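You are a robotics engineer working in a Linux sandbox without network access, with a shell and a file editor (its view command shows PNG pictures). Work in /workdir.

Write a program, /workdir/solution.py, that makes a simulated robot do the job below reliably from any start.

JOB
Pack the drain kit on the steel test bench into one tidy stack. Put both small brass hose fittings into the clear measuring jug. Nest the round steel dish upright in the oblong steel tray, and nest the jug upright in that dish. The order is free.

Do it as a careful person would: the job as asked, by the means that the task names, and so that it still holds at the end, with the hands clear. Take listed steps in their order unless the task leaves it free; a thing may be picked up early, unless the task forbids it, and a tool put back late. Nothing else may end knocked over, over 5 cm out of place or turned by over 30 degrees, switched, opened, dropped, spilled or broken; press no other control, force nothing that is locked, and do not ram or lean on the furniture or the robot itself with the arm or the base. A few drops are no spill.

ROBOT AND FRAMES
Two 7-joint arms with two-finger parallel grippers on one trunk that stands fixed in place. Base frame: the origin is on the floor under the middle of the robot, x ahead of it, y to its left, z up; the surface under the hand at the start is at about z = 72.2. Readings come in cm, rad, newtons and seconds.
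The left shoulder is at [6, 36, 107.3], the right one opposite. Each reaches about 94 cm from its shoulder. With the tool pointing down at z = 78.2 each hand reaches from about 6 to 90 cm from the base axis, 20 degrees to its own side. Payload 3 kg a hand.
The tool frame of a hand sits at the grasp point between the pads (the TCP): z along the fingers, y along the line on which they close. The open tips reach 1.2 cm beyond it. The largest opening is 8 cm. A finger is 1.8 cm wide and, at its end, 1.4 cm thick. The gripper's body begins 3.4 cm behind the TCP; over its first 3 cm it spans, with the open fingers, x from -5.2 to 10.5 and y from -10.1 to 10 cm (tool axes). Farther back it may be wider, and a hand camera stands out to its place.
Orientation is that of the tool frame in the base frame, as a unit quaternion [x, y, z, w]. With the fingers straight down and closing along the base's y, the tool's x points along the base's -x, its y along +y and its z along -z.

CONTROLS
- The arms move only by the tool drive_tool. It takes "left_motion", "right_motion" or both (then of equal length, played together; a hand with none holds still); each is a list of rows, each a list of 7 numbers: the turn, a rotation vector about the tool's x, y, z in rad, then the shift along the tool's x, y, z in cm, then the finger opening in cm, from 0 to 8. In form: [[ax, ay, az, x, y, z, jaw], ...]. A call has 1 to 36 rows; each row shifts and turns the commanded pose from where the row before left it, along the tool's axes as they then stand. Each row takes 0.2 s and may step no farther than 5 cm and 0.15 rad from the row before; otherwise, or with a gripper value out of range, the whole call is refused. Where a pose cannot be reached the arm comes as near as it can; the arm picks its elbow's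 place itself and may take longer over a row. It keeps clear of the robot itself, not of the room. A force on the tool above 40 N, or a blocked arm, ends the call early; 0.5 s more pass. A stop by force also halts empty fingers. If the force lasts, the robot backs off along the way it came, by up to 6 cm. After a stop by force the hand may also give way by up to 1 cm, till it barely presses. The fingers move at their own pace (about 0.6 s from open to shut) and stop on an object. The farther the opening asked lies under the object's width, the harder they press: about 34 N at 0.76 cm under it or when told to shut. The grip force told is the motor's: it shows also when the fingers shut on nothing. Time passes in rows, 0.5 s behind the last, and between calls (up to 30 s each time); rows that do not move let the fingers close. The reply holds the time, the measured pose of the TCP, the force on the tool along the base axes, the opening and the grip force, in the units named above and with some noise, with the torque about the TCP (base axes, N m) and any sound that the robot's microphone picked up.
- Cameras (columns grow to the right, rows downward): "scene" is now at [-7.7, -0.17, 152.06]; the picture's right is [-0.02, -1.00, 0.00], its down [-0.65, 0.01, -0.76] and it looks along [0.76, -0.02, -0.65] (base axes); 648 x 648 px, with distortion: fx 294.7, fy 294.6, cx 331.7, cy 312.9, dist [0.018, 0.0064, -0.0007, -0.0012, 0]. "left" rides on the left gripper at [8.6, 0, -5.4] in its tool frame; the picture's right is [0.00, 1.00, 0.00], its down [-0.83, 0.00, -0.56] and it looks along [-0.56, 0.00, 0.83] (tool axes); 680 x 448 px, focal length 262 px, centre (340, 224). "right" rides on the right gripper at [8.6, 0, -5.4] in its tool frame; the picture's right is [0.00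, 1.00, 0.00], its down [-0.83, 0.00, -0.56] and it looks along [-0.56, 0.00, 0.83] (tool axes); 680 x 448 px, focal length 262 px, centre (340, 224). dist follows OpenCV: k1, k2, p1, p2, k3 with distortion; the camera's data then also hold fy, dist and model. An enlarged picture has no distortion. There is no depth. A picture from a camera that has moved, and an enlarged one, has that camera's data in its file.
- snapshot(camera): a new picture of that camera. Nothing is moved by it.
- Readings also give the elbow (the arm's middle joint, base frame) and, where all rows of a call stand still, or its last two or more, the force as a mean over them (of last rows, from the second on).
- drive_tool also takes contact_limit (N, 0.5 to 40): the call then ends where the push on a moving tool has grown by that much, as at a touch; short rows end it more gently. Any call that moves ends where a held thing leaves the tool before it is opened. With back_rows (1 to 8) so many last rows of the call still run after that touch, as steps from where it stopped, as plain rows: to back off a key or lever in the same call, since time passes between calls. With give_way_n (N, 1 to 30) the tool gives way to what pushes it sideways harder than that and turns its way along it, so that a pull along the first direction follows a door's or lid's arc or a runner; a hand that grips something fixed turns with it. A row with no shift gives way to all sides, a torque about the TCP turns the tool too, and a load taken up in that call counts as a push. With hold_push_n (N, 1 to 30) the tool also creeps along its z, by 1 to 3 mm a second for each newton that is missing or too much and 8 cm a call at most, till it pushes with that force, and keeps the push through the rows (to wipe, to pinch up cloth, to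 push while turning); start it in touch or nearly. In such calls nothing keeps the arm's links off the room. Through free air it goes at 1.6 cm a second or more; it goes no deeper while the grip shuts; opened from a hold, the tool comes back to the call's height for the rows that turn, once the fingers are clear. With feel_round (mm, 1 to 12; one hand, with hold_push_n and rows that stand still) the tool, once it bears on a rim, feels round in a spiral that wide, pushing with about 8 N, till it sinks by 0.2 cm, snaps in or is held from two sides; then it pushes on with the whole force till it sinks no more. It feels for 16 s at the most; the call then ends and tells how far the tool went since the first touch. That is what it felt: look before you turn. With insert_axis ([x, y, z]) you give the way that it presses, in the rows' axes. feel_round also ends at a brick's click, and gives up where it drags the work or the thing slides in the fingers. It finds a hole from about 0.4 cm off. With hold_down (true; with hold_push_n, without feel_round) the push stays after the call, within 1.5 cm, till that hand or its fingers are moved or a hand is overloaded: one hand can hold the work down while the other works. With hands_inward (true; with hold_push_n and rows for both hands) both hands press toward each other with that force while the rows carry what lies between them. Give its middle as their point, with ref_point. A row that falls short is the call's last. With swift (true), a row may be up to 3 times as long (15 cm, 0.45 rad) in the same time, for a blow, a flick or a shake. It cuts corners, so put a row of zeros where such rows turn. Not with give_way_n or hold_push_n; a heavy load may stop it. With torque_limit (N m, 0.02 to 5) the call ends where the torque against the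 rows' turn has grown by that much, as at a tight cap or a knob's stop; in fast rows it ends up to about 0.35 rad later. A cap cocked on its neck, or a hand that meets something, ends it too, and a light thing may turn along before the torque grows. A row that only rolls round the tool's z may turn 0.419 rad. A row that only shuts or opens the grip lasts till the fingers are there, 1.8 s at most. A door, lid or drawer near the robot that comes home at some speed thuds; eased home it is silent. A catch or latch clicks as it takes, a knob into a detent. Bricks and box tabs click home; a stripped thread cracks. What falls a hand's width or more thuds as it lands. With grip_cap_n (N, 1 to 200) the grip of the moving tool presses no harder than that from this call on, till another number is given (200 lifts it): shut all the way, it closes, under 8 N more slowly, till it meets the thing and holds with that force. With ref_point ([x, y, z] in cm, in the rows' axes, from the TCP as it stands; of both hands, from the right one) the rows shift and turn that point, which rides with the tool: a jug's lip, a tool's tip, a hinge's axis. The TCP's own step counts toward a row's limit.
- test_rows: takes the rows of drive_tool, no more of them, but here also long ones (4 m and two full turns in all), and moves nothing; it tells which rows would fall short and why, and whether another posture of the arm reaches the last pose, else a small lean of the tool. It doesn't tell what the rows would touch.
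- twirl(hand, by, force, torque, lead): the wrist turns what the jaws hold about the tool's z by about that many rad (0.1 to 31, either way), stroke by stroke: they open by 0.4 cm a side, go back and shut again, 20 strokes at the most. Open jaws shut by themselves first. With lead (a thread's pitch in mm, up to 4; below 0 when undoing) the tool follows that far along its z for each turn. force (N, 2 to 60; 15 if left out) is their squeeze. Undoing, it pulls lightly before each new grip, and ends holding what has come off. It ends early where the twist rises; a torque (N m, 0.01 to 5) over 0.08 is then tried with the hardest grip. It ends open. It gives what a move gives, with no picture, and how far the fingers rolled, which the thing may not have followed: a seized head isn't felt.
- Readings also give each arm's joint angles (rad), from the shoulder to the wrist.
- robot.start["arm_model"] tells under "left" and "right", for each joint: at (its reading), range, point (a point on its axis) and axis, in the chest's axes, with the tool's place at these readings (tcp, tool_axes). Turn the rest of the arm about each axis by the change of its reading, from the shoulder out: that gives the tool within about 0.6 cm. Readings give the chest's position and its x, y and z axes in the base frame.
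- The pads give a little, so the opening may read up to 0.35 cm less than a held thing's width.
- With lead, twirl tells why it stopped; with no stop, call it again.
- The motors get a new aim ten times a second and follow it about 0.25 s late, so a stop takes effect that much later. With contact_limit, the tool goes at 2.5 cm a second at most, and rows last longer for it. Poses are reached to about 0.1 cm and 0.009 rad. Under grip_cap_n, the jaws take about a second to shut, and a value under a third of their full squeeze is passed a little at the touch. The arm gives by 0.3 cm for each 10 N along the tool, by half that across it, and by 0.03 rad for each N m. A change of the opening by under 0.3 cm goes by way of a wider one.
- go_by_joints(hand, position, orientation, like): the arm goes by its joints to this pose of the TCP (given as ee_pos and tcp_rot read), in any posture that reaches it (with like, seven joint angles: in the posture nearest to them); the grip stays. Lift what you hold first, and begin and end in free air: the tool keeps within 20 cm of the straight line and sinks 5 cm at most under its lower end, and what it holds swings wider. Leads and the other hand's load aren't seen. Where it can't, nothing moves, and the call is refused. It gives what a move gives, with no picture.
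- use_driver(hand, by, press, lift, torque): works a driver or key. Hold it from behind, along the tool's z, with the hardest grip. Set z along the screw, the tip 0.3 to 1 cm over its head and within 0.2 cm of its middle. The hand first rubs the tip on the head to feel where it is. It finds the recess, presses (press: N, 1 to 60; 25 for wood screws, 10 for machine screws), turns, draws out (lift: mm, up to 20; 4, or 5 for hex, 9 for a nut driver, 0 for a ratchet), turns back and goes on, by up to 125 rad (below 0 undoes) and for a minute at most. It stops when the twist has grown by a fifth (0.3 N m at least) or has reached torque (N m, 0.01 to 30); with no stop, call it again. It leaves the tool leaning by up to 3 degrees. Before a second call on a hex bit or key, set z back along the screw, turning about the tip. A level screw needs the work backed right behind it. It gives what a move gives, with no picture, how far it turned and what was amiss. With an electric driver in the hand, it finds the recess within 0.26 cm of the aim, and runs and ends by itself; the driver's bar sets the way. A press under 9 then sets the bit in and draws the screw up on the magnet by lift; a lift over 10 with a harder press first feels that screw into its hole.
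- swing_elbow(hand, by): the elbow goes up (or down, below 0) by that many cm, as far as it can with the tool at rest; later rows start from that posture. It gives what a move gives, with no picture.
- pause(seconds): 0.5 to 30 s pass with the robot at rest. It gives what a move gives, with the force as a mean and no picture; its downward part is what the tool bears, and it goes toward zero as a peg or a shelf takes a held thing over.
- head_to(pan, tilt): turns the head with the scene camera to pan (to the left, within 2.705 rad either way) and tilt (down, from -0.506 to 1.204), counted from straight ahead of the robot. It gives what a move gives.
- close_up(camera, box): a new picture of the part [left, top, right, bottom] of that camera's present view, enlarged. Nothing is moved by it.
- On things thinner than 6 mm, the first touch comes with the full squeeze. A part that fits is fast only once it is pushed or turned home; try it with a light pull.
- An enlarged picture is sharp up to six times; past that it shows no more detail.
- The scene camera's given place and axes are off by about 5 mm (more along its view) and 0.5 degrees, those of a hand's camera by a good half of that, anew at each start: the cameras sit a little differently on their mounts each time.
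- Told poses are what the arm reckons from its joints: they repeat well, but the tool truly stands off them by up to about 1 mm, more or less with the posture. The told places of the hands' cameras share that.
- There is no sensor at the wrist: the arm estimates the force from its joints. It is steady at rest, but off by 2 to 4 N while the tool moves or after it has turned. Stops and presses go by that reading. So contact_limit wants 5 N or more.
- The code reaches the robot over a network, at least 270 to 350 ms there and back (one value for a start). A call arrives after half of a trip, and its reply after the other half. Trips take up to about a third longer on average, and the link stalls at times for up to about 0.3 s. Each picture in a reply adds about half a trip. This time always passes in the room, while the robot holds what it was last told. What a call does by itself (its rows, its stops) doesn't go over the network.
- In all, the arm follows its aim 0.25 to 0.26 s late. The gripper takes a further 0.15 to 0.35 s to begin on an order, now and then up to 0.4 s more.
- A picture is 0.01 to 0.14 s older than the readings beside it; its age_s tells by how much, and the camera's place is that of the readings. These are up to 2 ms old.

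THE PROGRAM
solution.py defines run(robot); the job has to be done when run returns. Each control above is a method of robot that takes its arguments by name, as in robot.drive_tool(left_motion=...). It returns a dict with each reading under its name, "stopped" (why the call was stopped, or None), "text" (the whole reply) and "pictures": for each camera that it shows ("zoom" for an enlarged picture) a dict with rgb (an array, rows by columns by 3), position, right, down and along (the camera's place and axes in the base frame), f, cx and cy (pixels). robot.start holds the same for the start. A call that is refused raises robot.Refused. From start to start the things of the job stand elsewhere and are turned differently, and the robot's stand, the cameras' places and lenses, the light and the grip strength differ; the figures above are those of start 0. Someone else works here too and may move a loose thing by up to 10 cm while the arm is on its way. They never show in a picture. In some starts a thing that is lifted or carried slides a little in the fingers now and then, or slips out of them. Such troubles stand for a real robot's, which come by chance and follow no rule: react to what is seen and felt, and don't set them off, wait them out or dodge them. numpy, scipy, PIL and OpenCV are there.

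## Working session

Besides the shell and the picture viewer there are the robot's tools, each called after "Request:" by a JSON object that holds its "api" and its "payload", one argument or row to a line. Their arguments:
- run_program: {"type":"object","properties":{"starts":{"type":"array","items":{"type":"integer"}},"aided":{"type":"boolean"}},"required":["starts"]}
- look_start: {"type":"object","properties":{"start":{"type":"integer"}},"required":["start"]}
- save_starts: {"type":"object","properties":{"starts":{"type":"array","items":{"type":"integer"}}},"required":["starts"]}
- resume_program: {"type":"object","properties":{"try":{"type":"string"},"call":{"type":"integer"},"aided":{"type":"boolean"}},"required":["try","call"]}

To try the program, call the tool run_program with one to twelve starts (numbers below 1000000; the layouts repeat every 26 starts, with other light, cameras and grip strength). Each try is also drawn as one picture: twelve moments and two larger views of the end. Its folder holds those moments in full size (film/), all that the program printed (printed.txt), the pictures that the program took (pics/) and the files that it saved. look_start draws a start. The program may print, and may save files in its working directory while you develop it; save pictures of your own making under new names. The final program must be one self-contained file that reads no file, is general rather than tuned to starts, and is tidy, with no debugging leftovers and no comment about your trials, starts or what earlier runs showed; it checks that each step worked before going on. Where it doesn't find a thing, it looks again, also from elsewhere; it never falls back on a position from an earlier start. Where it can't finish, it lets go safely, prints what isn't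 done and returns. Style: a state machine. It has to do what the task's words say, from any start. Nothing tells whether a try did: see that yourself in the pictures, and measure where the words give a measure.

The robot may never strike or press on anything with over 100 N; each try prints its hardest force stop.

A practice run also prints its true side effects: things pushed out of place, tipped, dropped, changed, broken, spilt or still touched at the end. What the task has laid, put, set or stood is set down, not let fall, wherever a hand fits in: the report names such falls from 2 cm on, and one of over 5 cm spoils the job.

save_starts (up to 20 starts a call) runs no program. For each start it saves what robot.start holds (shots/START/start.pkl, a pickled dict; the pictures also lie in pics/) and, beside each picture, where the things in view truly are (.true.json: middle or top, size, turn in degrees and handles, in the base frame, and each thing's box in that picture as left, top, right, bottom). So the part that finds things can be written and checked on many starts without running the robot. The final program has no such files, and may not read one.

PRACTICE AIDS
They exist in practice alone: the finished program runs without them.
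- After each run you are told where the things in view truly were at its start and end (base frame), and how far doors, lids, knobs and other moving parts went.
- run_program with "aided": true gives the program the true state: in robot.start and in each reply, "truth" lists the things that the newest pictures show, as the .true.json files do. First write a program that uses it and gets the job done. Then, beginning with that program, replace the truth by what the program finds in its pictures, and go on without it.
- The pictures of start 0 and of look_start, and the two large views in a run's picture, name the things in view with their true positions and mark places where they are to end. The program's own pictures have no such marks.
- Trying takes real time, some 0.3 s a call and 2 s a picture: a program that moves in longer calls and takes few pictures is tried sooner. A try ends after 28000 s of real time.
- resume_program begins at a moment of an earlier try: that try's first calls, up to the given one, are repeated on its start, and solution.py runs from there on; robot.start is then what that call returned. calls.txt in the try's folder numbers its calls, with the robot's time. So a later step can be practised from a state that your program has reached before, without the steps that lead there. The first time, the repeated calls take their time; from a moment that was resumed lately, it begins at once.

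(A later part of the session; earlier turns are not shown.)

```bash
cd /workdir && wc -l parts/*.py && cat parts/1_head.py parts/2_vision.py parts/3_shapes.py
```

```text
  129 parts/1_head.py
   91 parts/2_vision.py
  221 parts/3_shapes.py
  172 parts/4_find.py
  158 parts/5_arm.py
  144 parts/6_room.py
  204 parts/7_scene.py
  403 parts/8_job.py
 1522 total
"""Pack the drain kit: both brass fittings into the jug, the dish into the tray, the jug into the dish.

Lengths are in cm and angles in degrees unless a name says otherwise; places are in the base frame.
"""
import contextlib
import copy
import itertools
from dataclasses import dataclass, replace

import cv2
import numpy as np
from scipy import fft, ndimage
from scipy.spatial import KDTree
from scipy.spatial.transform import Rotation

BENCH_Z = 72.2
UP = np.array([0.0, 0.0, 1.0])
NO_POINTS = np.empty((0, 3))


class Mishap(Exception):
    """A step did not go as planned."""


# ---------------------------------------------------------------- geometry

def turn(axis, degrees):
    return Rotation.from_euler(axis, degrees, degrees=True).as_matrix()


def heading(vector):
    return np.degrees(np.arctan2(vector[1], vector[0]))


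def toward(degrees):
    return turn("z", degrees)[:, 0]


def wrap(degrees):
    return (degrees + 180) % 360 - 180


def length(vectors):
    return np.linalg.norm(vectors, axis=-1)


def ring(radius, z, count=72):
    angles = np.linspace(0, 2 * np.pi, count, endpoint=False)
    return np.stack([radius * np.cos(angles), radius * np.sin(angles), z + 0 * angles], axis=1)


def polyline(corners, spacing):
    """Evenly spaced points along the straight pieces between corners."""
    corners = np.asarray(corners, float)
    run = np.concatenate([[0], np.cumsum(length(np.diff(corners, axis=0)))])
    at = np.linspace(0, run[-1], max(2, int(run[-1] / spacing) + 1))
    return np.stack([np.interp(at, run, column) for column in corners.T], axis=1)


def lattice(*axes):
    return np.array(list(itertools.product(*axes)), float)


def corners(box):
    return lattice(*np.transpose(box))


def filled(box, spacing):
    return lattice(*(np.linspace(low, high, int(np.ceil((high - low) / spacing)) + 1) for low, high in zip(*box)))


class Pose:
    """A place p and an orientation R; pose @ other chains poses or moves points."""

    def __init__(self, p=(0, 0, 0), R=np.eye(3)):
        self.p, self.R = np.array(p, float), np.array(R, float)

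    def __matmul__(self, other):
        if isinstance(other, Pose):
            return Pose(self.p + self.R @ other.p, self.R @ other.R)
        return self.p + np.asarray(other, float) @ self.R.T

    def inverse(self):
        return Pose(-self.p @ self.R, self.R.T)

    def shifted(self, by):
        return Pose(self.p + by, self.R)

    def turned(self, rotvec):
        return Pose(self.p, Rotation.from_rotvec(rotvec).as_matrix() @ self.R)

    def backed(self, distance):
        """The pose drawn back along its own z."""
        return self.shifted(-distance * self.R[:, 2])

    def rotvec_to(self, other):
        return Rotation.from_matrix(other.R @ self.R.T).as_rotvec()

    def blend(self, other, share):
        return self.turned(share * self.rotvec_to(other)).shifted(share * (other.p - self.p))

    def levelled(self):
        axis = np.cross(self.R[:, 2], UP)
        return self.turned(axis * np.radians(self.tilt) / max(length(axis), 1e-9))

    @property
    def yaw(self):
        return heading(self.levelled().R[:, 0])

    @property
    def height(self):
        return self.p[2] - BENCH_Z

    @property
    def tilt(self):
        return np.degrees(np.arccos(np.clip(self.R[2, 2], -1, 1)))


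def spun(degrees):
    return Pose(R=turn("z", degrees))


def standing(xy, yaw=0.0, height=0.0):
    return Pose([xy[0], xy[1], BENCH_Z + height], turn("z", yaw))


def pointing(yaw, pitch=0.0, roll=0.0):
    """Tool axes: fingers down, camera behind them as seen along yaw; pitch leans the tips ahead, roll to the left."""
    return turn("z", yaw) @ turn("y", -pitch) @ turn("x", roll) @ np.diag([-1.0, 1.0, -1.0])


# ---------------------------------------------------------------- pictures

class View:
    """One picture with its camera model and a mask of the pixels that may be used."""

    def __init__(self, picture):
        self.rgb = np.asarray(picture["rgb"], np.float32)
        self.grey = self.rgb.mean(axis=2)
        red, green, blue = np.log(cv2.GaussianBlur(self.rgb, None, 1.2) + 8).transpose(2, 0, 1)
        self.warmth, self.redness = red - blue, red - green
        self.eye = np.array(picture["position"], float)
        self.axes = np.array([picture["right"], picture["down"], picture["along"]], float)
        self.focal = np.array([picture["f"], picture.get("fy", picture["f"])], float)
        self.centre = np.array([picture["cx"], picture["cy"]], float) - 0.5
        self.dist = picture.get("dist")
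        self.usable = np.ones(self.grey.shape, np.float32)
        self.grain = max(0.5, float(np.median(np.abs(np.diff(self.grey, axis=1)))))

    def depth(self, points):
        return (points - self.eye) @ self.axes[2]

    def project(self, points):
        local = (points - self.eye) @ self.axes.T
        xy = np.clip(local[..., :2] / np.maximum(local[..., 2:], 1e-3), -20, 20)
        if self.dist is not None:
            k1, k2, p1, p2, k3 = self.dist
            xy = np.clip(xy, -2, 2)
            x, y = xy[..., 0], xy[..., 1]
            r2 = x * x + y * y
            gain = 1 + k1 * r2 + k2 * r2 ** 2 + k3 * r2 ** 3
            xy = np.stack([x * gain + 2 * p1 * x * y + p2 * (r2 + 2 * x * x),
                           y * gain + p1 * (r2 + 2 * y * y) + 2 * p2 * x * y], axis=-1)
        return self.centre + self.focal * xy

    @staticmethod
    def sample(image, pixels, border=cv2.BORDER_REPLICATE):
        pixels = pixels.astype(np.float32)
        return cv2.remap(image, pixels.reshape(len(pixels), -1, 2), None, cv2.INTER_LINEAR,
                         borderMode=border).reshape(pixels.shape[:-1] + image.shape[2:])

    def shows(self, pixels):
        return self.sample(self.usable, pixels, cv2.BORDER_CONSTANT) > 0.99

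    def without(self, *solids):
        """This view with the outlines of some convex solids, given by their corners, masked out."""
        view = copy.copy(self)
        view.usable = self.usable.copy()
        for corners in solids:
            ahead = corners[self.depth(corners) > 0.5]
            if len(ahead) > 2:
                hull = cv2.convexHull(np.round(self.project(ahead)).astype(np.int32))
                cv2.fillConvexPoly(view.usable, hull, 0)
                cv2.polylines(view.usable, [hull], True, 0, 5)
        return view


class Chart:
    """A level grid over a rectangle in some frame, on to which pictures are laid."""

    def __init__(self, frame, low, high, cell):
        self.frame, self.low, self.cell = frame, np.array(low, float), cell
        x, y = np.meshgrid(np.arange(low[0], high[0], cell), np.arange(low[1], high[1], cell))
        self.points = frame @ np.stack([x, y, 0 * x], axis=-1)

    def pixels(self, view, height):
        return view.project(self.points + height * UP)

    def edges(self, view, height):
        """The picture's edges at that height as complex numbers: strength, and twice the direction across them."""
        pixels = self.pixels(view, height)
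        shrink = np.median(view.focal[0] * self.cell / length(self.points + height * UP - view.eye))
        grey = view.sample(cv2.GaussianBlur(view.grey, None, max(0.6, 0.4 * shrink)), pixels)
        dy, dx = np.gradient(cv2.GaussianBlur(grey, None, 0.7))
        power = cv2.GaussianBlur(dx * dx + dy * dy, None, 2.0) + (0.5 * view.grain) ** 2
        return np.complex64((dx + 1j * dy) ** 2 / power * ndimage.binary_erosion(view.shows(pixels), iterations=2))

    def warming(self, view, height):
        """Steps in the picture's warmth at that height, as complex numbers that point to the warmer side."""
        pixels = self.pixels(view, height)
        dy, dx = np.gradient(cv2.GaussianBlur(view.sample(view.warmth, pixels), None, 1.0))
        step = dx + 1j * dy
        return np.complex64(step / np.hypot(abs(step), 0.02) * ndimage.binary_erosion(view.shows(pixels), iterations=2))

    def coldness(self, view, height):
        """How much colder than its wide surroundings the picture is at that height, from -1 to 1."""
        pixels = self.pixels(view, height)
        warmth, shown = view.sample(view.warmth, pixels), np.float32(view.shows(pixels))
        around = [cv2.GaussianBlur(layer, None, 15 / self.cell) for layer in (warmth * shown, shown)]
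        return np.complex64(np.clip((around[0] / (around[1] + 1e-6) - warmth) / 0.15, -1, 1) * shown)


# ---------------------------------------------------------------- the hand and its grips

def finger_boxes(jaw):
    right = np.array([[[-0.9, 0, -1.0], [0.9, 1.5, 1.2]], [[-0.9, 0, -3.6], [0.9, 2.6, -1.0]]]) + [0, jaw / 2, 0]
    return np.concatenate([right, np.sort(right * [1, -1, 1], axis=1)])


def hand_boxes(jaw):
    """The hand as boxes in the tool frame, each by its low and its high corner."""
    return np.concatenate([finger_boxes(jaw), [[[-2.4, -10.2, -7], [2.4, 10.2, -3.5]],
                                               [[-3.1, -10.2, -11], [3.1, 10.2, -7]],
                                               [[-5.2, -1.7, -8.1], [0, 1.7, -4.3]],
                                               [[0, -1.6, -9], [10.4, 1.6, -4.8]],
                                               [[-4.5, -4.5, -30], [4.5, 4.5, -11]],
                                               [[-4, 0, -15.5], [4, 9, -11]]]])


def lowest_point(tool, jaw):
    return (tool @ np.vstack([corners(box) for box in hand_boxes(jaw)]))[:, 2].min()


@dataclass
class Grip:
    """A pose of the tool, the opening with which it goes in there, and how awkward that is."""
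    tool: Pose
    jaw: float
    cost: float


def pinches(radius, z, flare):
    """Grips on a wall that crosses +x: with the camera on either side, and leaning along the wall by steps."""
    return [Grip(Pose([radius, 0, z + 0.02 * abs(lean)], pointing(90 * side, 0, flare * side) @ turn("y", lean)),
                 3.0, (lean / 14) ** 2)
            for side in (1, -1) for lean in (0, -12, 12, -24, 24)]


def clasps():
    """Grips round a small thing; for tight corners the hand also lies low, rolls, goes off centre or stops short."""
    plain = lattice(range(-40, 31, 10), [0], [0], [0])
    cornered = lattice((35, -50, -60), (0, -12, 12), (0, -1.4, 1.4), (0.4, 1.1))
    grips = []
    for lean, roll, aside, short in np.vstack([plain, cornered]):
        tool, jaw = Pose(R=pointing(90, lean, roll)), 5.2 + 2 * abs(aside)
        grips.append(Grip(tool.shifted([aside, -short * np.sign(lean), max(1.8, 0.55 - lowest_point(tool, jaw))]), jaw,
                          min((lean / 25) ** 2, 3.5) + abs(roll) / 10 + abs(aside) / 2 + 2 * short ** 2))
    return grips


# ---------------------------------------------------------------- what the things look like

def with_tangents(points, closed=True):
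    ahead = np.roll(points, -1, axis=0) - np.roll(points, 1, axis=0) if closed else np.gradient(points, axis=0)
    return np.hstack([points, ahead / length(ahead)[:, None]])


def segment(start, end, spacing):
    return with_tangents(polyline([start, end], spacing), closed=False)


def rounded_rectangle(half_x, half_y, radius, z):
    arc = ring(radius, z, 32)
    bends = np.vstack([arc[np.arange(8 * k, 8 * k + 9) % 32] + [sx * (half_x - radius), sy * (half_y - radius), 0]
                       for k, (sx, sy) in enumerate([(1, 1), (-1, 1), (-1, -1), (1, -1)])])
    return polyline(np.vstack([bends, bends[:1]]), 0.5)[:-1]


def hoop(radius, along, count=48):
    """A ring about the x axis."""
    return ring(radius, along, count)[:, [2, 0, 1]]


class Shape:
    """A kind of thing, about the middle of its foot."""
    levels = ()                    # level, sharp edges: rows of a point and its tangent
    yaws = (0,)                    # the turns that a search has to try
    skin = NO_POINTS               # points all over its surface
    grips = ()                     # ways to hold it
    sides = ()                     # the turns about its axis at which those grips fit, each with a cost
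    sag = 0.0                      # how far it droops from a pinch
    seat = 0.0                     # the height at which it takes what is put into it
    held_gap, let_go = (0.06, 1.3), 2.2
    good_share = 0.35

    @property
    def reach(self):
        return length(self.skin[:, :2]).max()

    def sagging(self, hold, share=1):
        """A tool pose in the thing's frame as it becomes when the thing droops from the fingers."""
        return hold.turned(share * np.radians(self.sag) * toward(heading(hold.p) + 90))

    def cues(self):
        """What a search goes by: rows at one height, the chart's field there, and the multiple of their direction."""
        return [(level, Chart.edges, 2) for level in self.levels]

    def edges(self, eye):
        """The edges that show from a place given in the thing's own frame."""
        return np.vstack(self.levels)


class Bench(Shape):
    """The bench top and the motor bolted to it, about the middle of the front edge; x points to the wall."""
    depth, half_width = 57.0, 76.0
    motor = Pose([14.1, -24.8, 11.2], turn("z", 14))
    yaws, good_share = range(-70, 71, 2), 0.15

    def __init__(self):
        outline = np.array([[0, -1, 0], [1, -1, 0], [1, 1, 0], [0, 1, 0], [0, -1, 0]]) * [self.depth, self.half_width, 0]
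        self.levels = (np.vstack([segment(a, b, 1.5) for a, b in zip(outline, outline[1:])]),)
        body = [hoop(11 if along < 3 else 10.5, along) for along in np.arange(0, 35, 1.5)]
        face = [hoop(radius, 0) for radius in (3, 5, 7, 9)]
        lugs = [hoop(1.6, along, 8) + middle for along in (0, 1.5, 3) for middle in hoop(11.2, 0, 8)[1::2]]
        shaft = [hoop(radius, along, 8) for along in range(-5, 0) for radius in (0.6, 1.4)]
        terminals = filled([[6, 9.5, -4.8], [17.5, 17, 5.5]], 1.5)
        feet = filled([[4.5, -11, -11], [24, 11, -9.5]], 1.5)
        lifting_eye = filled([[12, -0.5, 11], [17, 0.5, 14]], 1.5)
        cable = polyline([[17.5, 13, 0.5], [23, 13, 0.5], [44, 11, 10]], 1.0)
        self.motor_parts = [self.motor @ np.vstack(part)
                            for part in (body + face, lugs, shaft, terminals, feet, lifting_eye, cable)]
        self.skin = np.vstack(self.motor_parts)
        back, wall_boxes, side = [[58, -80, 0], [58, 99, 30]], [[50, -80, 30], [50, 99, 70]], [[-40, 99, 0], [58, 99, 70]]
        self.walls = np.vstack([filled(wall, 4) for wall in (back, wall_boxes, side)])

    def motor_at(self, pose):
        return [pose @ part for part in self.motor_parts]

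    def cues(self):
        body = self.motor @ np.vstack([lattice(range(6, 28, 3), range(-6, 7, 3), [3]), lattice((9, 12, 15), (9, 12), [3])])
        return [(self.levels[0], Chart.warming, 1), (with_tangents(body), Chart.coldness, 0)]

    def edges(self, eye):
        flange = [with_tangents(self.motor @ hoop(radius, along))
                  for radius, along in ((10.5, 0.8), (7.0, 0.2)) if (self.motor.inverse() @ eye)[0] < -8]
        return np.vstack([*self.levels, *flange])


class Tray(Shape):
    """x is across the tray, y along it."""
    height, seat, good_share = 3.5, 2.3, 0.45
    yaws = range(0, 180, 5)

    def __init__(self):
        rim = rounded_rectangle(6.45, 8.95, 1.3, self.height)
        self.levels = (with_tangents(rim),)
        self.skin = np.vstack([rim, rim[::2] * [1, 1, 0.5], rim[::2] * [1, 1, 0]])
        self.grips, self.sides = pinches(6.35, 2.1, 0), [(0, 0), (180, 0)]

    def cues(self):
        return super().cues() + [(with_tangents(rounded_rectangle(6.1, 8.6, 1.2, 0.6))[::2], Chart.edges, 2)]


class Dish(Shape):
    height, radius, seat, sag, let_go = 4.2, 7.5, 1.4, 7.5, 1.6

    def __init__(self):
        self.levels = (with_tangents(ring(7.47, 4.15, 96)), with_tangents(ring(6.25, self.seat, 72)))
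        self.skin = np.vstack([ring(self.radius, self.height), ring(6.9, 2.6, 48), ring(6.4, 0.9, 36), ring(4, 0, 18)])
        self.grips, self.sides = pinches(6.9, 3.1, 13), [(side, 0) for side in range(0, 360, 15)]

    def edges(self, eye):
        rim, floor = self.levels
        sight = eye - floor[:, :3]
        passes = floor[:, :2] + sight[:, :2] * (self.height - self.seat) / np.maximum(sight[:, 2:], 0.1)
        return np.vstack([rim, floor[length(passes) < self.radius - 0.6]])


class Jug(Shape):
    """x points to the handle, -x to the spout."""
    height, radius, foot_radius, seat, good_share = 14.5, 5.95, 4.9, 10.3, 0.3
    yaws = range(0, 360, 10)

    def __init__(self):
        rim = ring(6.0 + 1.25 * np.exp(-(np.linspace(-180, 180, 90, endpoint=False) / 21) ** 2), 14.45, 90)
        handle = [np.array([[6.2, y, 13.1], [8.9, y, 13.1], [9.9, y, 11.5], [9.3, y, 4.0]]) for y in (-0.95, 0.95)]
        self.levels = (with_tangents(rim), with_tangents(ring(4.85, 0.2, 48)),
                       np.vstack([segment(*edge[:2], 0.3) for edge in handle]))
        self.skin = np.vstack([rim, *(ring(self.foot_radius + 0.075 * z, z, 24) for z in range(0, 14, 2)),
                               *(polyline(edge, 0.8) for edge in handle)])
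        self.grips = pinches(5.7, 12.6, 4)
        self.sides = [(sign * side, ((side - 85) / 45) ** 2) for sign in (1, -1) for side in range(45, 136, 15)]

    @staticmethod
    def weight_with(brass):
        """Where the weight bears with the fittings' middle at that point; the handle adds a little."""
        return np.array([0.55, 0.55, 0]) * brass + [0.2, 0, 0]

    def edges(self, eye):
        flare = (self.radius - self.foot_radius) / self.height
        graze = (self.foot_radius + flare * eye[2]) / max(length(eye[:2]), 1e-6)
        flanks = [] if graze > 0.98 else [
            segment(*((self.foot_radius + flare * z) * toward(heading(eye) + off) + z * UP for z in (0.8, 11.5)), 0.5)
            for off in np.degrees(np.arccos(graze)) * np.array([-1, 1])]
        return np.vstack([*self.levels, *flanks])


class Fitting(Shape):
    """A hexagon with a flat toward x, under a threaded end with a bore."""
    yaws = range(0, 60, 5)
    skin = np.vstack([ring(1.9, 0, 8), ring(1.9, 1.7, 8), ring(1.4, 3.5, 8)])
    grips = clasps()
    sides = [(side, 3 * np.sin(np.radians(3 * side)) ** 2) for side in range(0, 360, 10)]
    held_gap, let_go = (1.5, 4.7), 4.6

    def __init__(self, across_flats, hexagon_z, height, thread, bore):
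        self.height, self.thread = height, thread
        nooks = ring(across_flats / np.sqrt(3), 0, 12)[1::2]
        flats = np.vstack([segment(a, b, 0.15)[1:-1] for a, b in zip(nooks, np.roll(nooks, -1, axis=0))])
        lower, upper = (flats + [0, 0, z, 0, 0, 0] for z in hexagon_z)
        self.levels = (lower, upper, with_tangents(ring(thread, height, 30)), with_tangents(ring(bore, height, 30)))

    def edges(self, eye):
        lower, upper, *rings = self.levels
        facing = (np.cross(lower[:, 3:], UP) * (eye - lower[:, :3])).sum(axis=1) > 0
        behind = upper[:, :2] @ eye[:2] < -0.75 * length(upper[:, :2]) * length(eye[:2])
        return np.vstack([lower[facing], upper[~behind], *rings])


BENCH, TRAY, DISH, JUG = Bench(), Tray(), Dish(), Jug()
UNION, NIPPLE = Fitting(3.4, (0.05, 1.55), 3.0, 1.35, 0.92), Fitting(3.0, (1.15, 2.2), 3.6, 1.0, 0.72)
```

```bash
cd /workdir && cat parts/4_find.py parts/5_arm.py
```

```text
# ---------------------------------------------------------------- finding outlines in pictures

def search(shape, views, chart, count=3, slack=0.5):
    """The best few upright poses of a shape on a chart, by the match of edge directions."""
    rows, columns = chart.points.shape[:2]
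    margin = int(max(length(level[:, :2]).max() for level in shape.levels) / chart.cell)
    size = [fft.next_fast_len(n + margin) for n in (rows, columns)]
    cues = shape.cues()
    spectra = [fft.fft2(ndimage.gaussian_filter(sum(field(chart, view, level[0, 2]) for view in views),
                                                slack / chart.cell), size) for level, field, _ in cues]
    best, best_yaw = np.full((rows, columns), -np.inf), np.zeros((rows, columns))
    for yaw in shape.yaws:
        product = 0
        for (level, _, multiple), spectrum in zip(cues, spectra):
            spots = np.round(level[:, :3] @ turn("z", yaw).T / chart.cell).astype(int)
            across = np.radians(heading(level[:, 3:].T) + yaw + 90)
            template = np.zeros(size, np.complex64)
            np.add.at(template, (spots[:, 1], spots[:, 0]), np.exp(1j * multiple * across))
            product = product + spectrum * fft.fft2(template).conj()
        score = fft.ifft2(product).real[:rows, :columns]
        best_yaw[score > best] = yaw
        best = np.maximum(best, score)
    peaks = np.argwhere(best == ndimage.maximum_filter(best, size=int(6 * slack / chart.cell) | 1))
    peaks = sorted(map(tuple, peaks), key=lambda cell: -best[cell])[:count]
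    return [Pose(chart.points[cell], chart.frame.R @ turn("z", best_yaw[cell])) for cell in peaks]


def probe(shape, pose, view, reach):
    """Looks across each projected edge point, up to reach cm away, for an edge that runs the same way.

    Gives the points, their normals in the picture, the edges' offsets, their strengths and the pixels per cm.
    """
    edges = shape.edges(pose.inverse() @ view.eye)
    points = pose @ edges[:, :3]
    pixels = view.project(points)
    along = view.project(points + 0.05 * edges[:, 3:] @ pose.R.T) - pixels
    seen = view.shows(pixels) & (view.depth(points) > 2)
    if seen.sum() < 3:
        return None
    points, pixels, along = points[seen], pixels[seen], along[seen]
    along /= np.maximum(length(along), 1e-9)[:, None]
    normal = along[:, ::-1] * [1, -1]
    scale = view.focal[0] / view.depth(points)
    step = np.maximum(reach * scale / 10, 0.5)[:, None, None, None]
    stride = np.clip(0.1 * scale, 0.7, 2.5)[:, None, None, None]
    patch = view.sample(view.grey, pixels[:, None, None]
                        + np.arange(-20, 21)[:, None, None] * step * normal[:, None, None]
                        + np.arange(-3, 4)[:, None] * stride * along[:, None, None])
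    slope = ndimage.gaussian_filter1d(patch.mean(axis=2), 1.3, axis=1, order=1)
    power = ndimage.gaussian_filter1d(slope ** 2, 1.6, axis=1)
    noise = (0.2 * view.grain) ** 2
    strength = power / (power + 2 * ndimage.gaussian_filter1d(power, 7, axis=1) + 3 * noise)
    index = np.arange(10, 31)
    peak = index[np.argmax((strength * power ** 0.1)[:, index] * np.exp(-((index - 20) / 14) ** 2), axis=1)]
    before, at, after = (power[np.arange(len(peak)), peak + k] for k in (-1, 0, 1))
    shift = np.clip(0.5 * (after - before) / np.maximum(2 * at - before - after, 1e-9), -1, 1)
    offset = (peak - 20 + shift) * step[:, 0, 0, 0]
    return points, normal, offset, strength[np.arange(len(peak)), peak], scale


ON_BENCH = (3, 3, 0.25, 0.3, 0.3, 20)
LEVEL = (3, 3, 1.0, 0.3, 0.3, 20)
SEATED = (1, 1, 0.3, 1, 1, 20)
IN_HAND = (0.5, 0.5, 0.5, 8, 8, 8)
LOOSE = (3, 3, 3, 15, 15, 20)
WIDE, NARROW = (1.2, 0.8, 0.5, 0.3, 0.2), (0.5, 0.3, 0.2)


@dataclass
class Match:
    pose: Pose
    share: float
    seen: float

    @property
    def score(self):
        return self.share * min(1.0, self.seen / 0.7)


def fit(shape, guess, views, spread=ON_BENCH, reaches=WIDE, pivot=(0, 0, 0)):
    """Pulls a shape's edges on to the pictures' edges.

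    spread is the doubt in the x, y and z of a pivot on the thing, and in the turns about it.
    """
    pose = guess
    doubt = np.concatenate([spread[:3], np.radians(spread[3:])])
    for reach in np.repeat(reaches, 2):
        rows, misses, trust = [], [], []
        for points, normal, offset, strength, scale, view in (
                (*found, view) for view in views if (found := probe(shape, pose, view, reach))):
            pull = np.stack([((view.project(points + 0.01 * axis) - view.project(points)) * normal).sum(axis=1)
                             for axis in np.eye(3)], axis=1) / 0.01
            unit = np.maximum(0.35 * reach * scale, 1.0)
            rows.append(np.hstack([pull, np.cross(points - pose @ pivot, pull)]) / unit[:, None])
            misses.append(offset / unit)
            trust.append(np.clip(strength / 0.4, 0, 1) ** 2)
        if not rows:
            return Match(guess, 0.0, 0.0)
        rows, misses, trust = np.vstack(rows), np.concatenate(misses), np.concatenate(trust)
        drift = np.concatenate([pose @ pivot - guess @ pivot, guess.rotvec_to(pose)])
        change, weight = np.zeros(6), trust
        for _ in range(4):
            change = np.linalg.solve(0.3 * rows.T @ (rows * weight[:, None]) + np.diag(doubt ** -2),
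                                     0.3 * rows.T @ (misses * weight) - drift / doubt ** 2)
            weight = trust / (1 + (misses - rows @ change) ** 2) ** 2
        pose = (pose @ Pose(pivot)).shifted(change[:3]).turned(change[3:]) @ Pose(pivot).inverse()
    total = len(shape.edges(pose.inverse() @ views[0].eye))
    stretches = np.array([part.mean() for part in np.array_split(weight, min(10, len(weight)))])
    return Match(pose, float(np.exp(np.log(stretches + 0.1).mean()) - 0.1), len(weight) / total)


# ---------------------------------------------------------------- finding things by colour

def bench_tone(view, bench):
    """The warmth, redness and lightness of the bare bench top in this picture."""
    points = bench @ lattice(np.arange(2, BENCH.depth, 1.5), np.arange(2 - BENCH.half_width, BENCH.half_width, 1.5), [0])
    pixels = view.project(points[view.depth(points) > 1])
    pixels = pixels[view.shows(pixels)] if len(pixels) else pixels
    if len(pixels) < 10:
        raise Mishap("the bench top does not show")
    tones = np.stack([view.sample(layer, pixels) for layer in (view.warmth, view.redness, view.grey)], axis=1)
    low, high = np.percentile(tones[:, 0], (50, 85))
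    return np.median(tones[(tones[:, 0] >= low) & (tones[:, 0] <= high)], axis=0)


def brass_cells(view, chart, bench, height):
    """Where on the chart the picture shows brass, and how much warmer than the bench it is everywhere."""
    warmth, redness, _ = bench_tone(view, bench)
    pixels = chart.pixels(view, height)
    warmer, redder = view.sample(view.warmth, pixels) - warmth, view.sample(view.redness, pixels) - redness
    return (warmer > 0.13) & (redder < 0.55 * warmer) & view.shows(pixels), warmer


def brass_spots(view, chart, bench, height=1.6):
    """The middle and the width of each patch of brass, as if it lay at that height over the chart.

    Orange plastic is far warmer than brass. The brass ends of other tools are thinner than a fitting and join
    something black: such patches count as narrower.
    """
    brass, warmer = brass_cells(view, chart, bench, height)
    span = int(1.1 / chart.cell)
    black = (warmer < -0.17) & view.without(*BENCH.motor_at(bench)).shows(chart.pixels(view, height))
    by_black = ndimage.binary_dilation(ndimage.binary_erosion(black, iterations=span), iterations=2 * span + 2)
    brass = ndimage.binary_opening(ndimage.binary_closing(brass, iterations=2), iterations=2)
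    spots = []
    for outline in cv2.findContours(np.uint8(brass), cv2.RETR_EXTERNAL, cv2.CHAIN_APPROX_SIMPLE)[0]:
        patch = cv2.fillConvexPoly(np.zeros(brass.shape, np.uint8), cv2.convexHull(outline), 1) > 0
        width, extent = np.sort(cv2.minAreaRect(outline)[1]) * chart.cell
        if np.percentile(warmer[patch], 75) > 0.2 and warmer[patch].max() < 0.7 and extent < 10:
            spots.append((chart.points[patch].mean(axis=0), width - min(0.6, 10 * by_black[patch].mean())))
    return spots


def find_clutter(views, bench):
    """Points on the other things that lie about: those that look black or gaudy from every side."""
    chart = Chart(bench, (1, 1 - BENCH.half_width), (BENCH.depth, BENCH.half_width), 1.0)
    strange = []
    for view in views:
        warmth, redness, light = bench_tone(view, bench)
        mask = ((view.warmth < warmth - 0.17) & (view.grey < 0.9 * light)) | (view.redness > redness + 0.09)
        strange.append(np.float32(ndimage.binary_closing(ndimage.binary_opening(mask), iterations=3)))
    points, layer = [], True
    for height in range(1, 11):
        pixels = [chart.pixels(view, height) for view in views]
        shown = np.array([view.shows(at) for view, at in zip(views, pixels)])
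        plain = np.array([view.sample(mask, at) < 0.5 for view, mask, at in zip(views, strange, pixels)])
        layer = layer & ~(plain & shown).any(axis=0) & (shown.sum(axis=0) >= 2)
        layer = ndimage.binary_opening(layer, np.ones((2, 2)))
        points.append(chart.points[layer] + height * UP)
    return np.vstack(points)


# ---------------------------------------------------------------- the robot

class Chain:
    """The joints of one arm."""

    def __init__(self, start, side):
        model = start["arm_model"][side]
        chest = Pose(start["chest position"], np.transpose(start["chest axes"]))
        self.rest, self.limits = np.array(model["at"]), np.array(model["range"])
        self.points, self.axes = chest @ model["point"], model["axis"] @ chest.R.T
        self.tool = chest @ Pose(model["tcp"], np.transpose(model["tool_axes"]))
        self.shoulder = self.points[0]

    def forward(self, angles):
        """For rows of joint angles: the joints' places and axes, and the tool's place and orientation."""
        p, R = np.zeros((len(angles), 3)), np.tile(np.eye(3), (len(angles), 1, 1))
        places, axes = [], []
        for point, axis, change in zip(self.points, self.axes, (angles - self.rest).T):
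            places.append(p + R @ point)
            axes.append(R @ axis)
            R = Rotation.from_rotvec(axes[-1] * change[:, None]).as_matrix() @ R
            p = places[-1] - R @ point
        return np.stack(places, axis=1), np.stack(axes, axis=1), p + R @ self.tool.p, R @ self.tool.R

    def solve(self, poses, angles):
        """Joint angles near the given ones for each pose, and each posture's strain (infinite where out of reach)."""
        places, frames = np.array([pose.p for pose in poses]), np.array([pose.R for pose in poses])
        low, high = self.limits.T
        middle = (low + high) / 2
        for rounds_left in range(40, 0, -1):
            joints, axes, p, R = self.forward(angles)
            miss = np.hstack([places - p, 30 * Rotation.from_matrix(frames @ R.transpose(0, 2, 1)).as_rotvec()])
            effect = np.concatenate([np.cross(axes, p[:, None] - joints), 30 * axes], axis=2).transpose(0, 2, 1)
            untwist = -(angles * [0, 0, 0.5, 0, 0.15, 0, 0] * (rounds_left > 6))[..., None]
            pull = np.linalg.solve(effect @ effect.transpose(0, 2, 1) + 10 * np.eye(6), miss[..., None] - effect @ untwist)
            step = (untwist + effect.transpose(0, 2, 1) @ pull)[..., 0]
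            angles = angles + step / np.maximum(1, length(step)[:, None] / 0.5)
            angles[:, 6] = middle[6] + np.radians(wrap(np.degrees(angles[:, 6] - middle[6])))
            angles[:, :6] = np.clip(angles[:, :6], low[:6], high[:6])
        spare = np.minimum(np.minimum(angles - low, high - angles).min(axis=1), angles[:, 3] - 0.5)
        strain = (np.maximum(0, 0.6 - spare) / 0.3) ** 2 + angles[:, 2] ** 2 + 0.3 * angles[:, 4] ** 2
        return angles, np.where((length(miss) < 0.1) & (spare > 0.1), strain, np.inf)

    def postures(self, poses):
        """The easiest elbow-up posture for each pose; for a tool that lies low the forearm may roll either way."""
        rolls = (0, -2, 2) if min(pose.tilt for pose in poses) < 138 else (0,)
        seeds = np.array([[np.radians(heading(pose.p - self.shoulder)) * np.sign(self.axes[0, 2]), 0.3, 0, 1.7,
                           roll * (pose.tilt < 138), 1.0, -0.8] for roll in rolls for pose in poses])
        angles, strain = self.solve(list(poses) * len(rolls), seeds)
        best = strain.reshape(len(rolls), -1).argmin(axis=0) * len(poses) + np.arange(len(poses))
        return angles[best], strain[best]


class Link:
    """Passes calls on to the robot and keeps the latest readings."""

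    def __init__(self, robot):
        self.robot, self.readings = robot, dict(robot.start)

    def call(self, control, **arguments):
        try:
            reply = getattr(self.robot, control)(**arguments)
        except self.robot.Refused as refusal:
            raise Mishap(f"{control} was refused: {refusal}") from refusal
        self.readings.update(reply)
        return reply


class Arm:
    STEP, TURN, ROWS = 4.5, 0.13, 36
    GENTLY = {"step": 1.0, "contact_limit": 15}
    HOMES = {"left": (30, 47, 112), "right": (20, -62, 112)}

    def __init__(self, link, side):
        self.link, self.side = link, side
        self.chain = Chain(link.readings, side)
        self.first_view, self.first_pose = View(link.readings["pictures"][side]), self.pose
        self.jaw = 8.0
        self.home = Pose(self.HOMES[side], pointing(0))
        self.home_angles = self.chain.postures([self.home])[0][0]
        self.column = polyline([self.chain.shoulder - 33 * UP, self.chain.shoulder], 2)
        self.parked = polyline([*self.chain.forward(self.home_angles[None])[0][0], self.home.p], 2)

    def reading(self, name):
        return np.array(self.link.readings[f"{self.side}_{name}"], float)

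    @property
    def pose(self):
        return Pose(self.reading("ee_pos"), Rotation.from_quat(self.reading("tcp_rot")).as_matrix())

    @property
    def gap(self):
        return float(self.reading("finger_gap"))

    def box_around(self, points):
        """The part of the hand camera's present picture that holds these points, or None if too little of them shows."""
        points = self.first_pose @ self.pose.inverse() @ points
        pixels = np.clip(self.first_view.project(points), 0, self.first_view.grey.shape[::-1])
        low, high = pixels.min(axis=0), pixels.max(axis=0)
        return None if (high - low).min() < 20 else [int(edge) for edge in (*low, *high)]

    def solids(self):
        """The arm as it stands, as convex solids."""
        joints = self.chain.forward(self.reading("joint angles")[None])[0][0]
        ball = np.vstack([ring(7.5 * np.cos(a), 7.5 * np.sin(a), 8) for a in (-1.1, -0.4, 0.4, 1.1)])
        return ([self.pose @ corners(box) for box in hand_boxes(self.gap)]
                + [np.vstack([a + ball, b + ball]) for a, b in zip(joints[1:], joints[2:])])

    def drive(self, rows, **options):
        for first in range(0, len(rows), self.ROWS):
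            motion = {f"{self.side}_motion": np.array(rows[first:first + self.ROWS], float).tolist()}
            stopped = self.link.call("drive_tool", **motion, **options)["stopped"]
            if stopped:
                raise Mishap(f"the {self.side} arm stopped: {stopped}")

    def rows_to(self, waypoints, step, turn):
        """Rows that go straight from one pose to the next, by at most step cm and turn rad each."""
        rows, here = [], self.pose
        for goal in waypoints:
            spin = here.R.T @ here.rotvec_to(goal)
            count = int(max(length(goal.p - here.p) / step, length(spin) / turn)) + 1
            rows += [[*spin / count, *(goal.p - here.p) / count @ here.blend(goal, k / count).R, self.jaw]
                     for k in range(count)]
            here = goal
        return np.array(rows).tolist()

    def can_follow(self, way, onward):
        """Asks the robot whether the arm gets along a way and then to some onward poses."""
        way = [way[k] for k in np.unique(np.linspace(0, len(way) - 1, self.ROWS - len(onward)).astype(int))]
        rows = self.rows_to([*way, *onward], np.inf, np.inf)
        return "fall short" not in self.link.call("test_rows", **{f"{self.side}_motion": rows})["text"]

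    def move(self, *waypoints, step=STEP, **options):
        self.drive(self.rows_to(waypoints, step, min(self.TURN, 0.05 * step)), **options)
        if length(self.pose.p - waypoints[-1].p) > 0.8 or length(self.pose.rotvec_to(waypoints[-1])) > 0.07:
            raise Mishap(f"the {self.side} arm fell short")

    def swing(self, goal):
        """Through free air by the joints, into the elbow-up posture."""
        self.link.call("go_by_joints", hand=self.side, position=goal.p.tolist(),
                       orientation=Rotation.from_matrix(goal.R).as_quat().tolist(),
                       like=self.chain.postures([goal])[0][0].tolist())

    def set_jaw(self, opening):
        self.jaw = opening
        self.drive([[0, 0, 0, 0, 0, 0, opening]])

    def touch_down(self, depth, relief):
        """Sinks by small steps until the hand bears relief newtons less; tells whether it did within that depth."""
        still, borne = [0, 0, 0, 0, 0, 0, self.jaw], []
        for _ in range(int(depth / 0.12)):
            self.drive([[0, 0, 0, *(-0.12 * UP @ self.pose.R), self.jaw], still, still, still])
            borne.append(self.reading("mean force")[2])
            if borne[-1] > np.median(borne[-6:]) + relief:
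                return True
        return False
```

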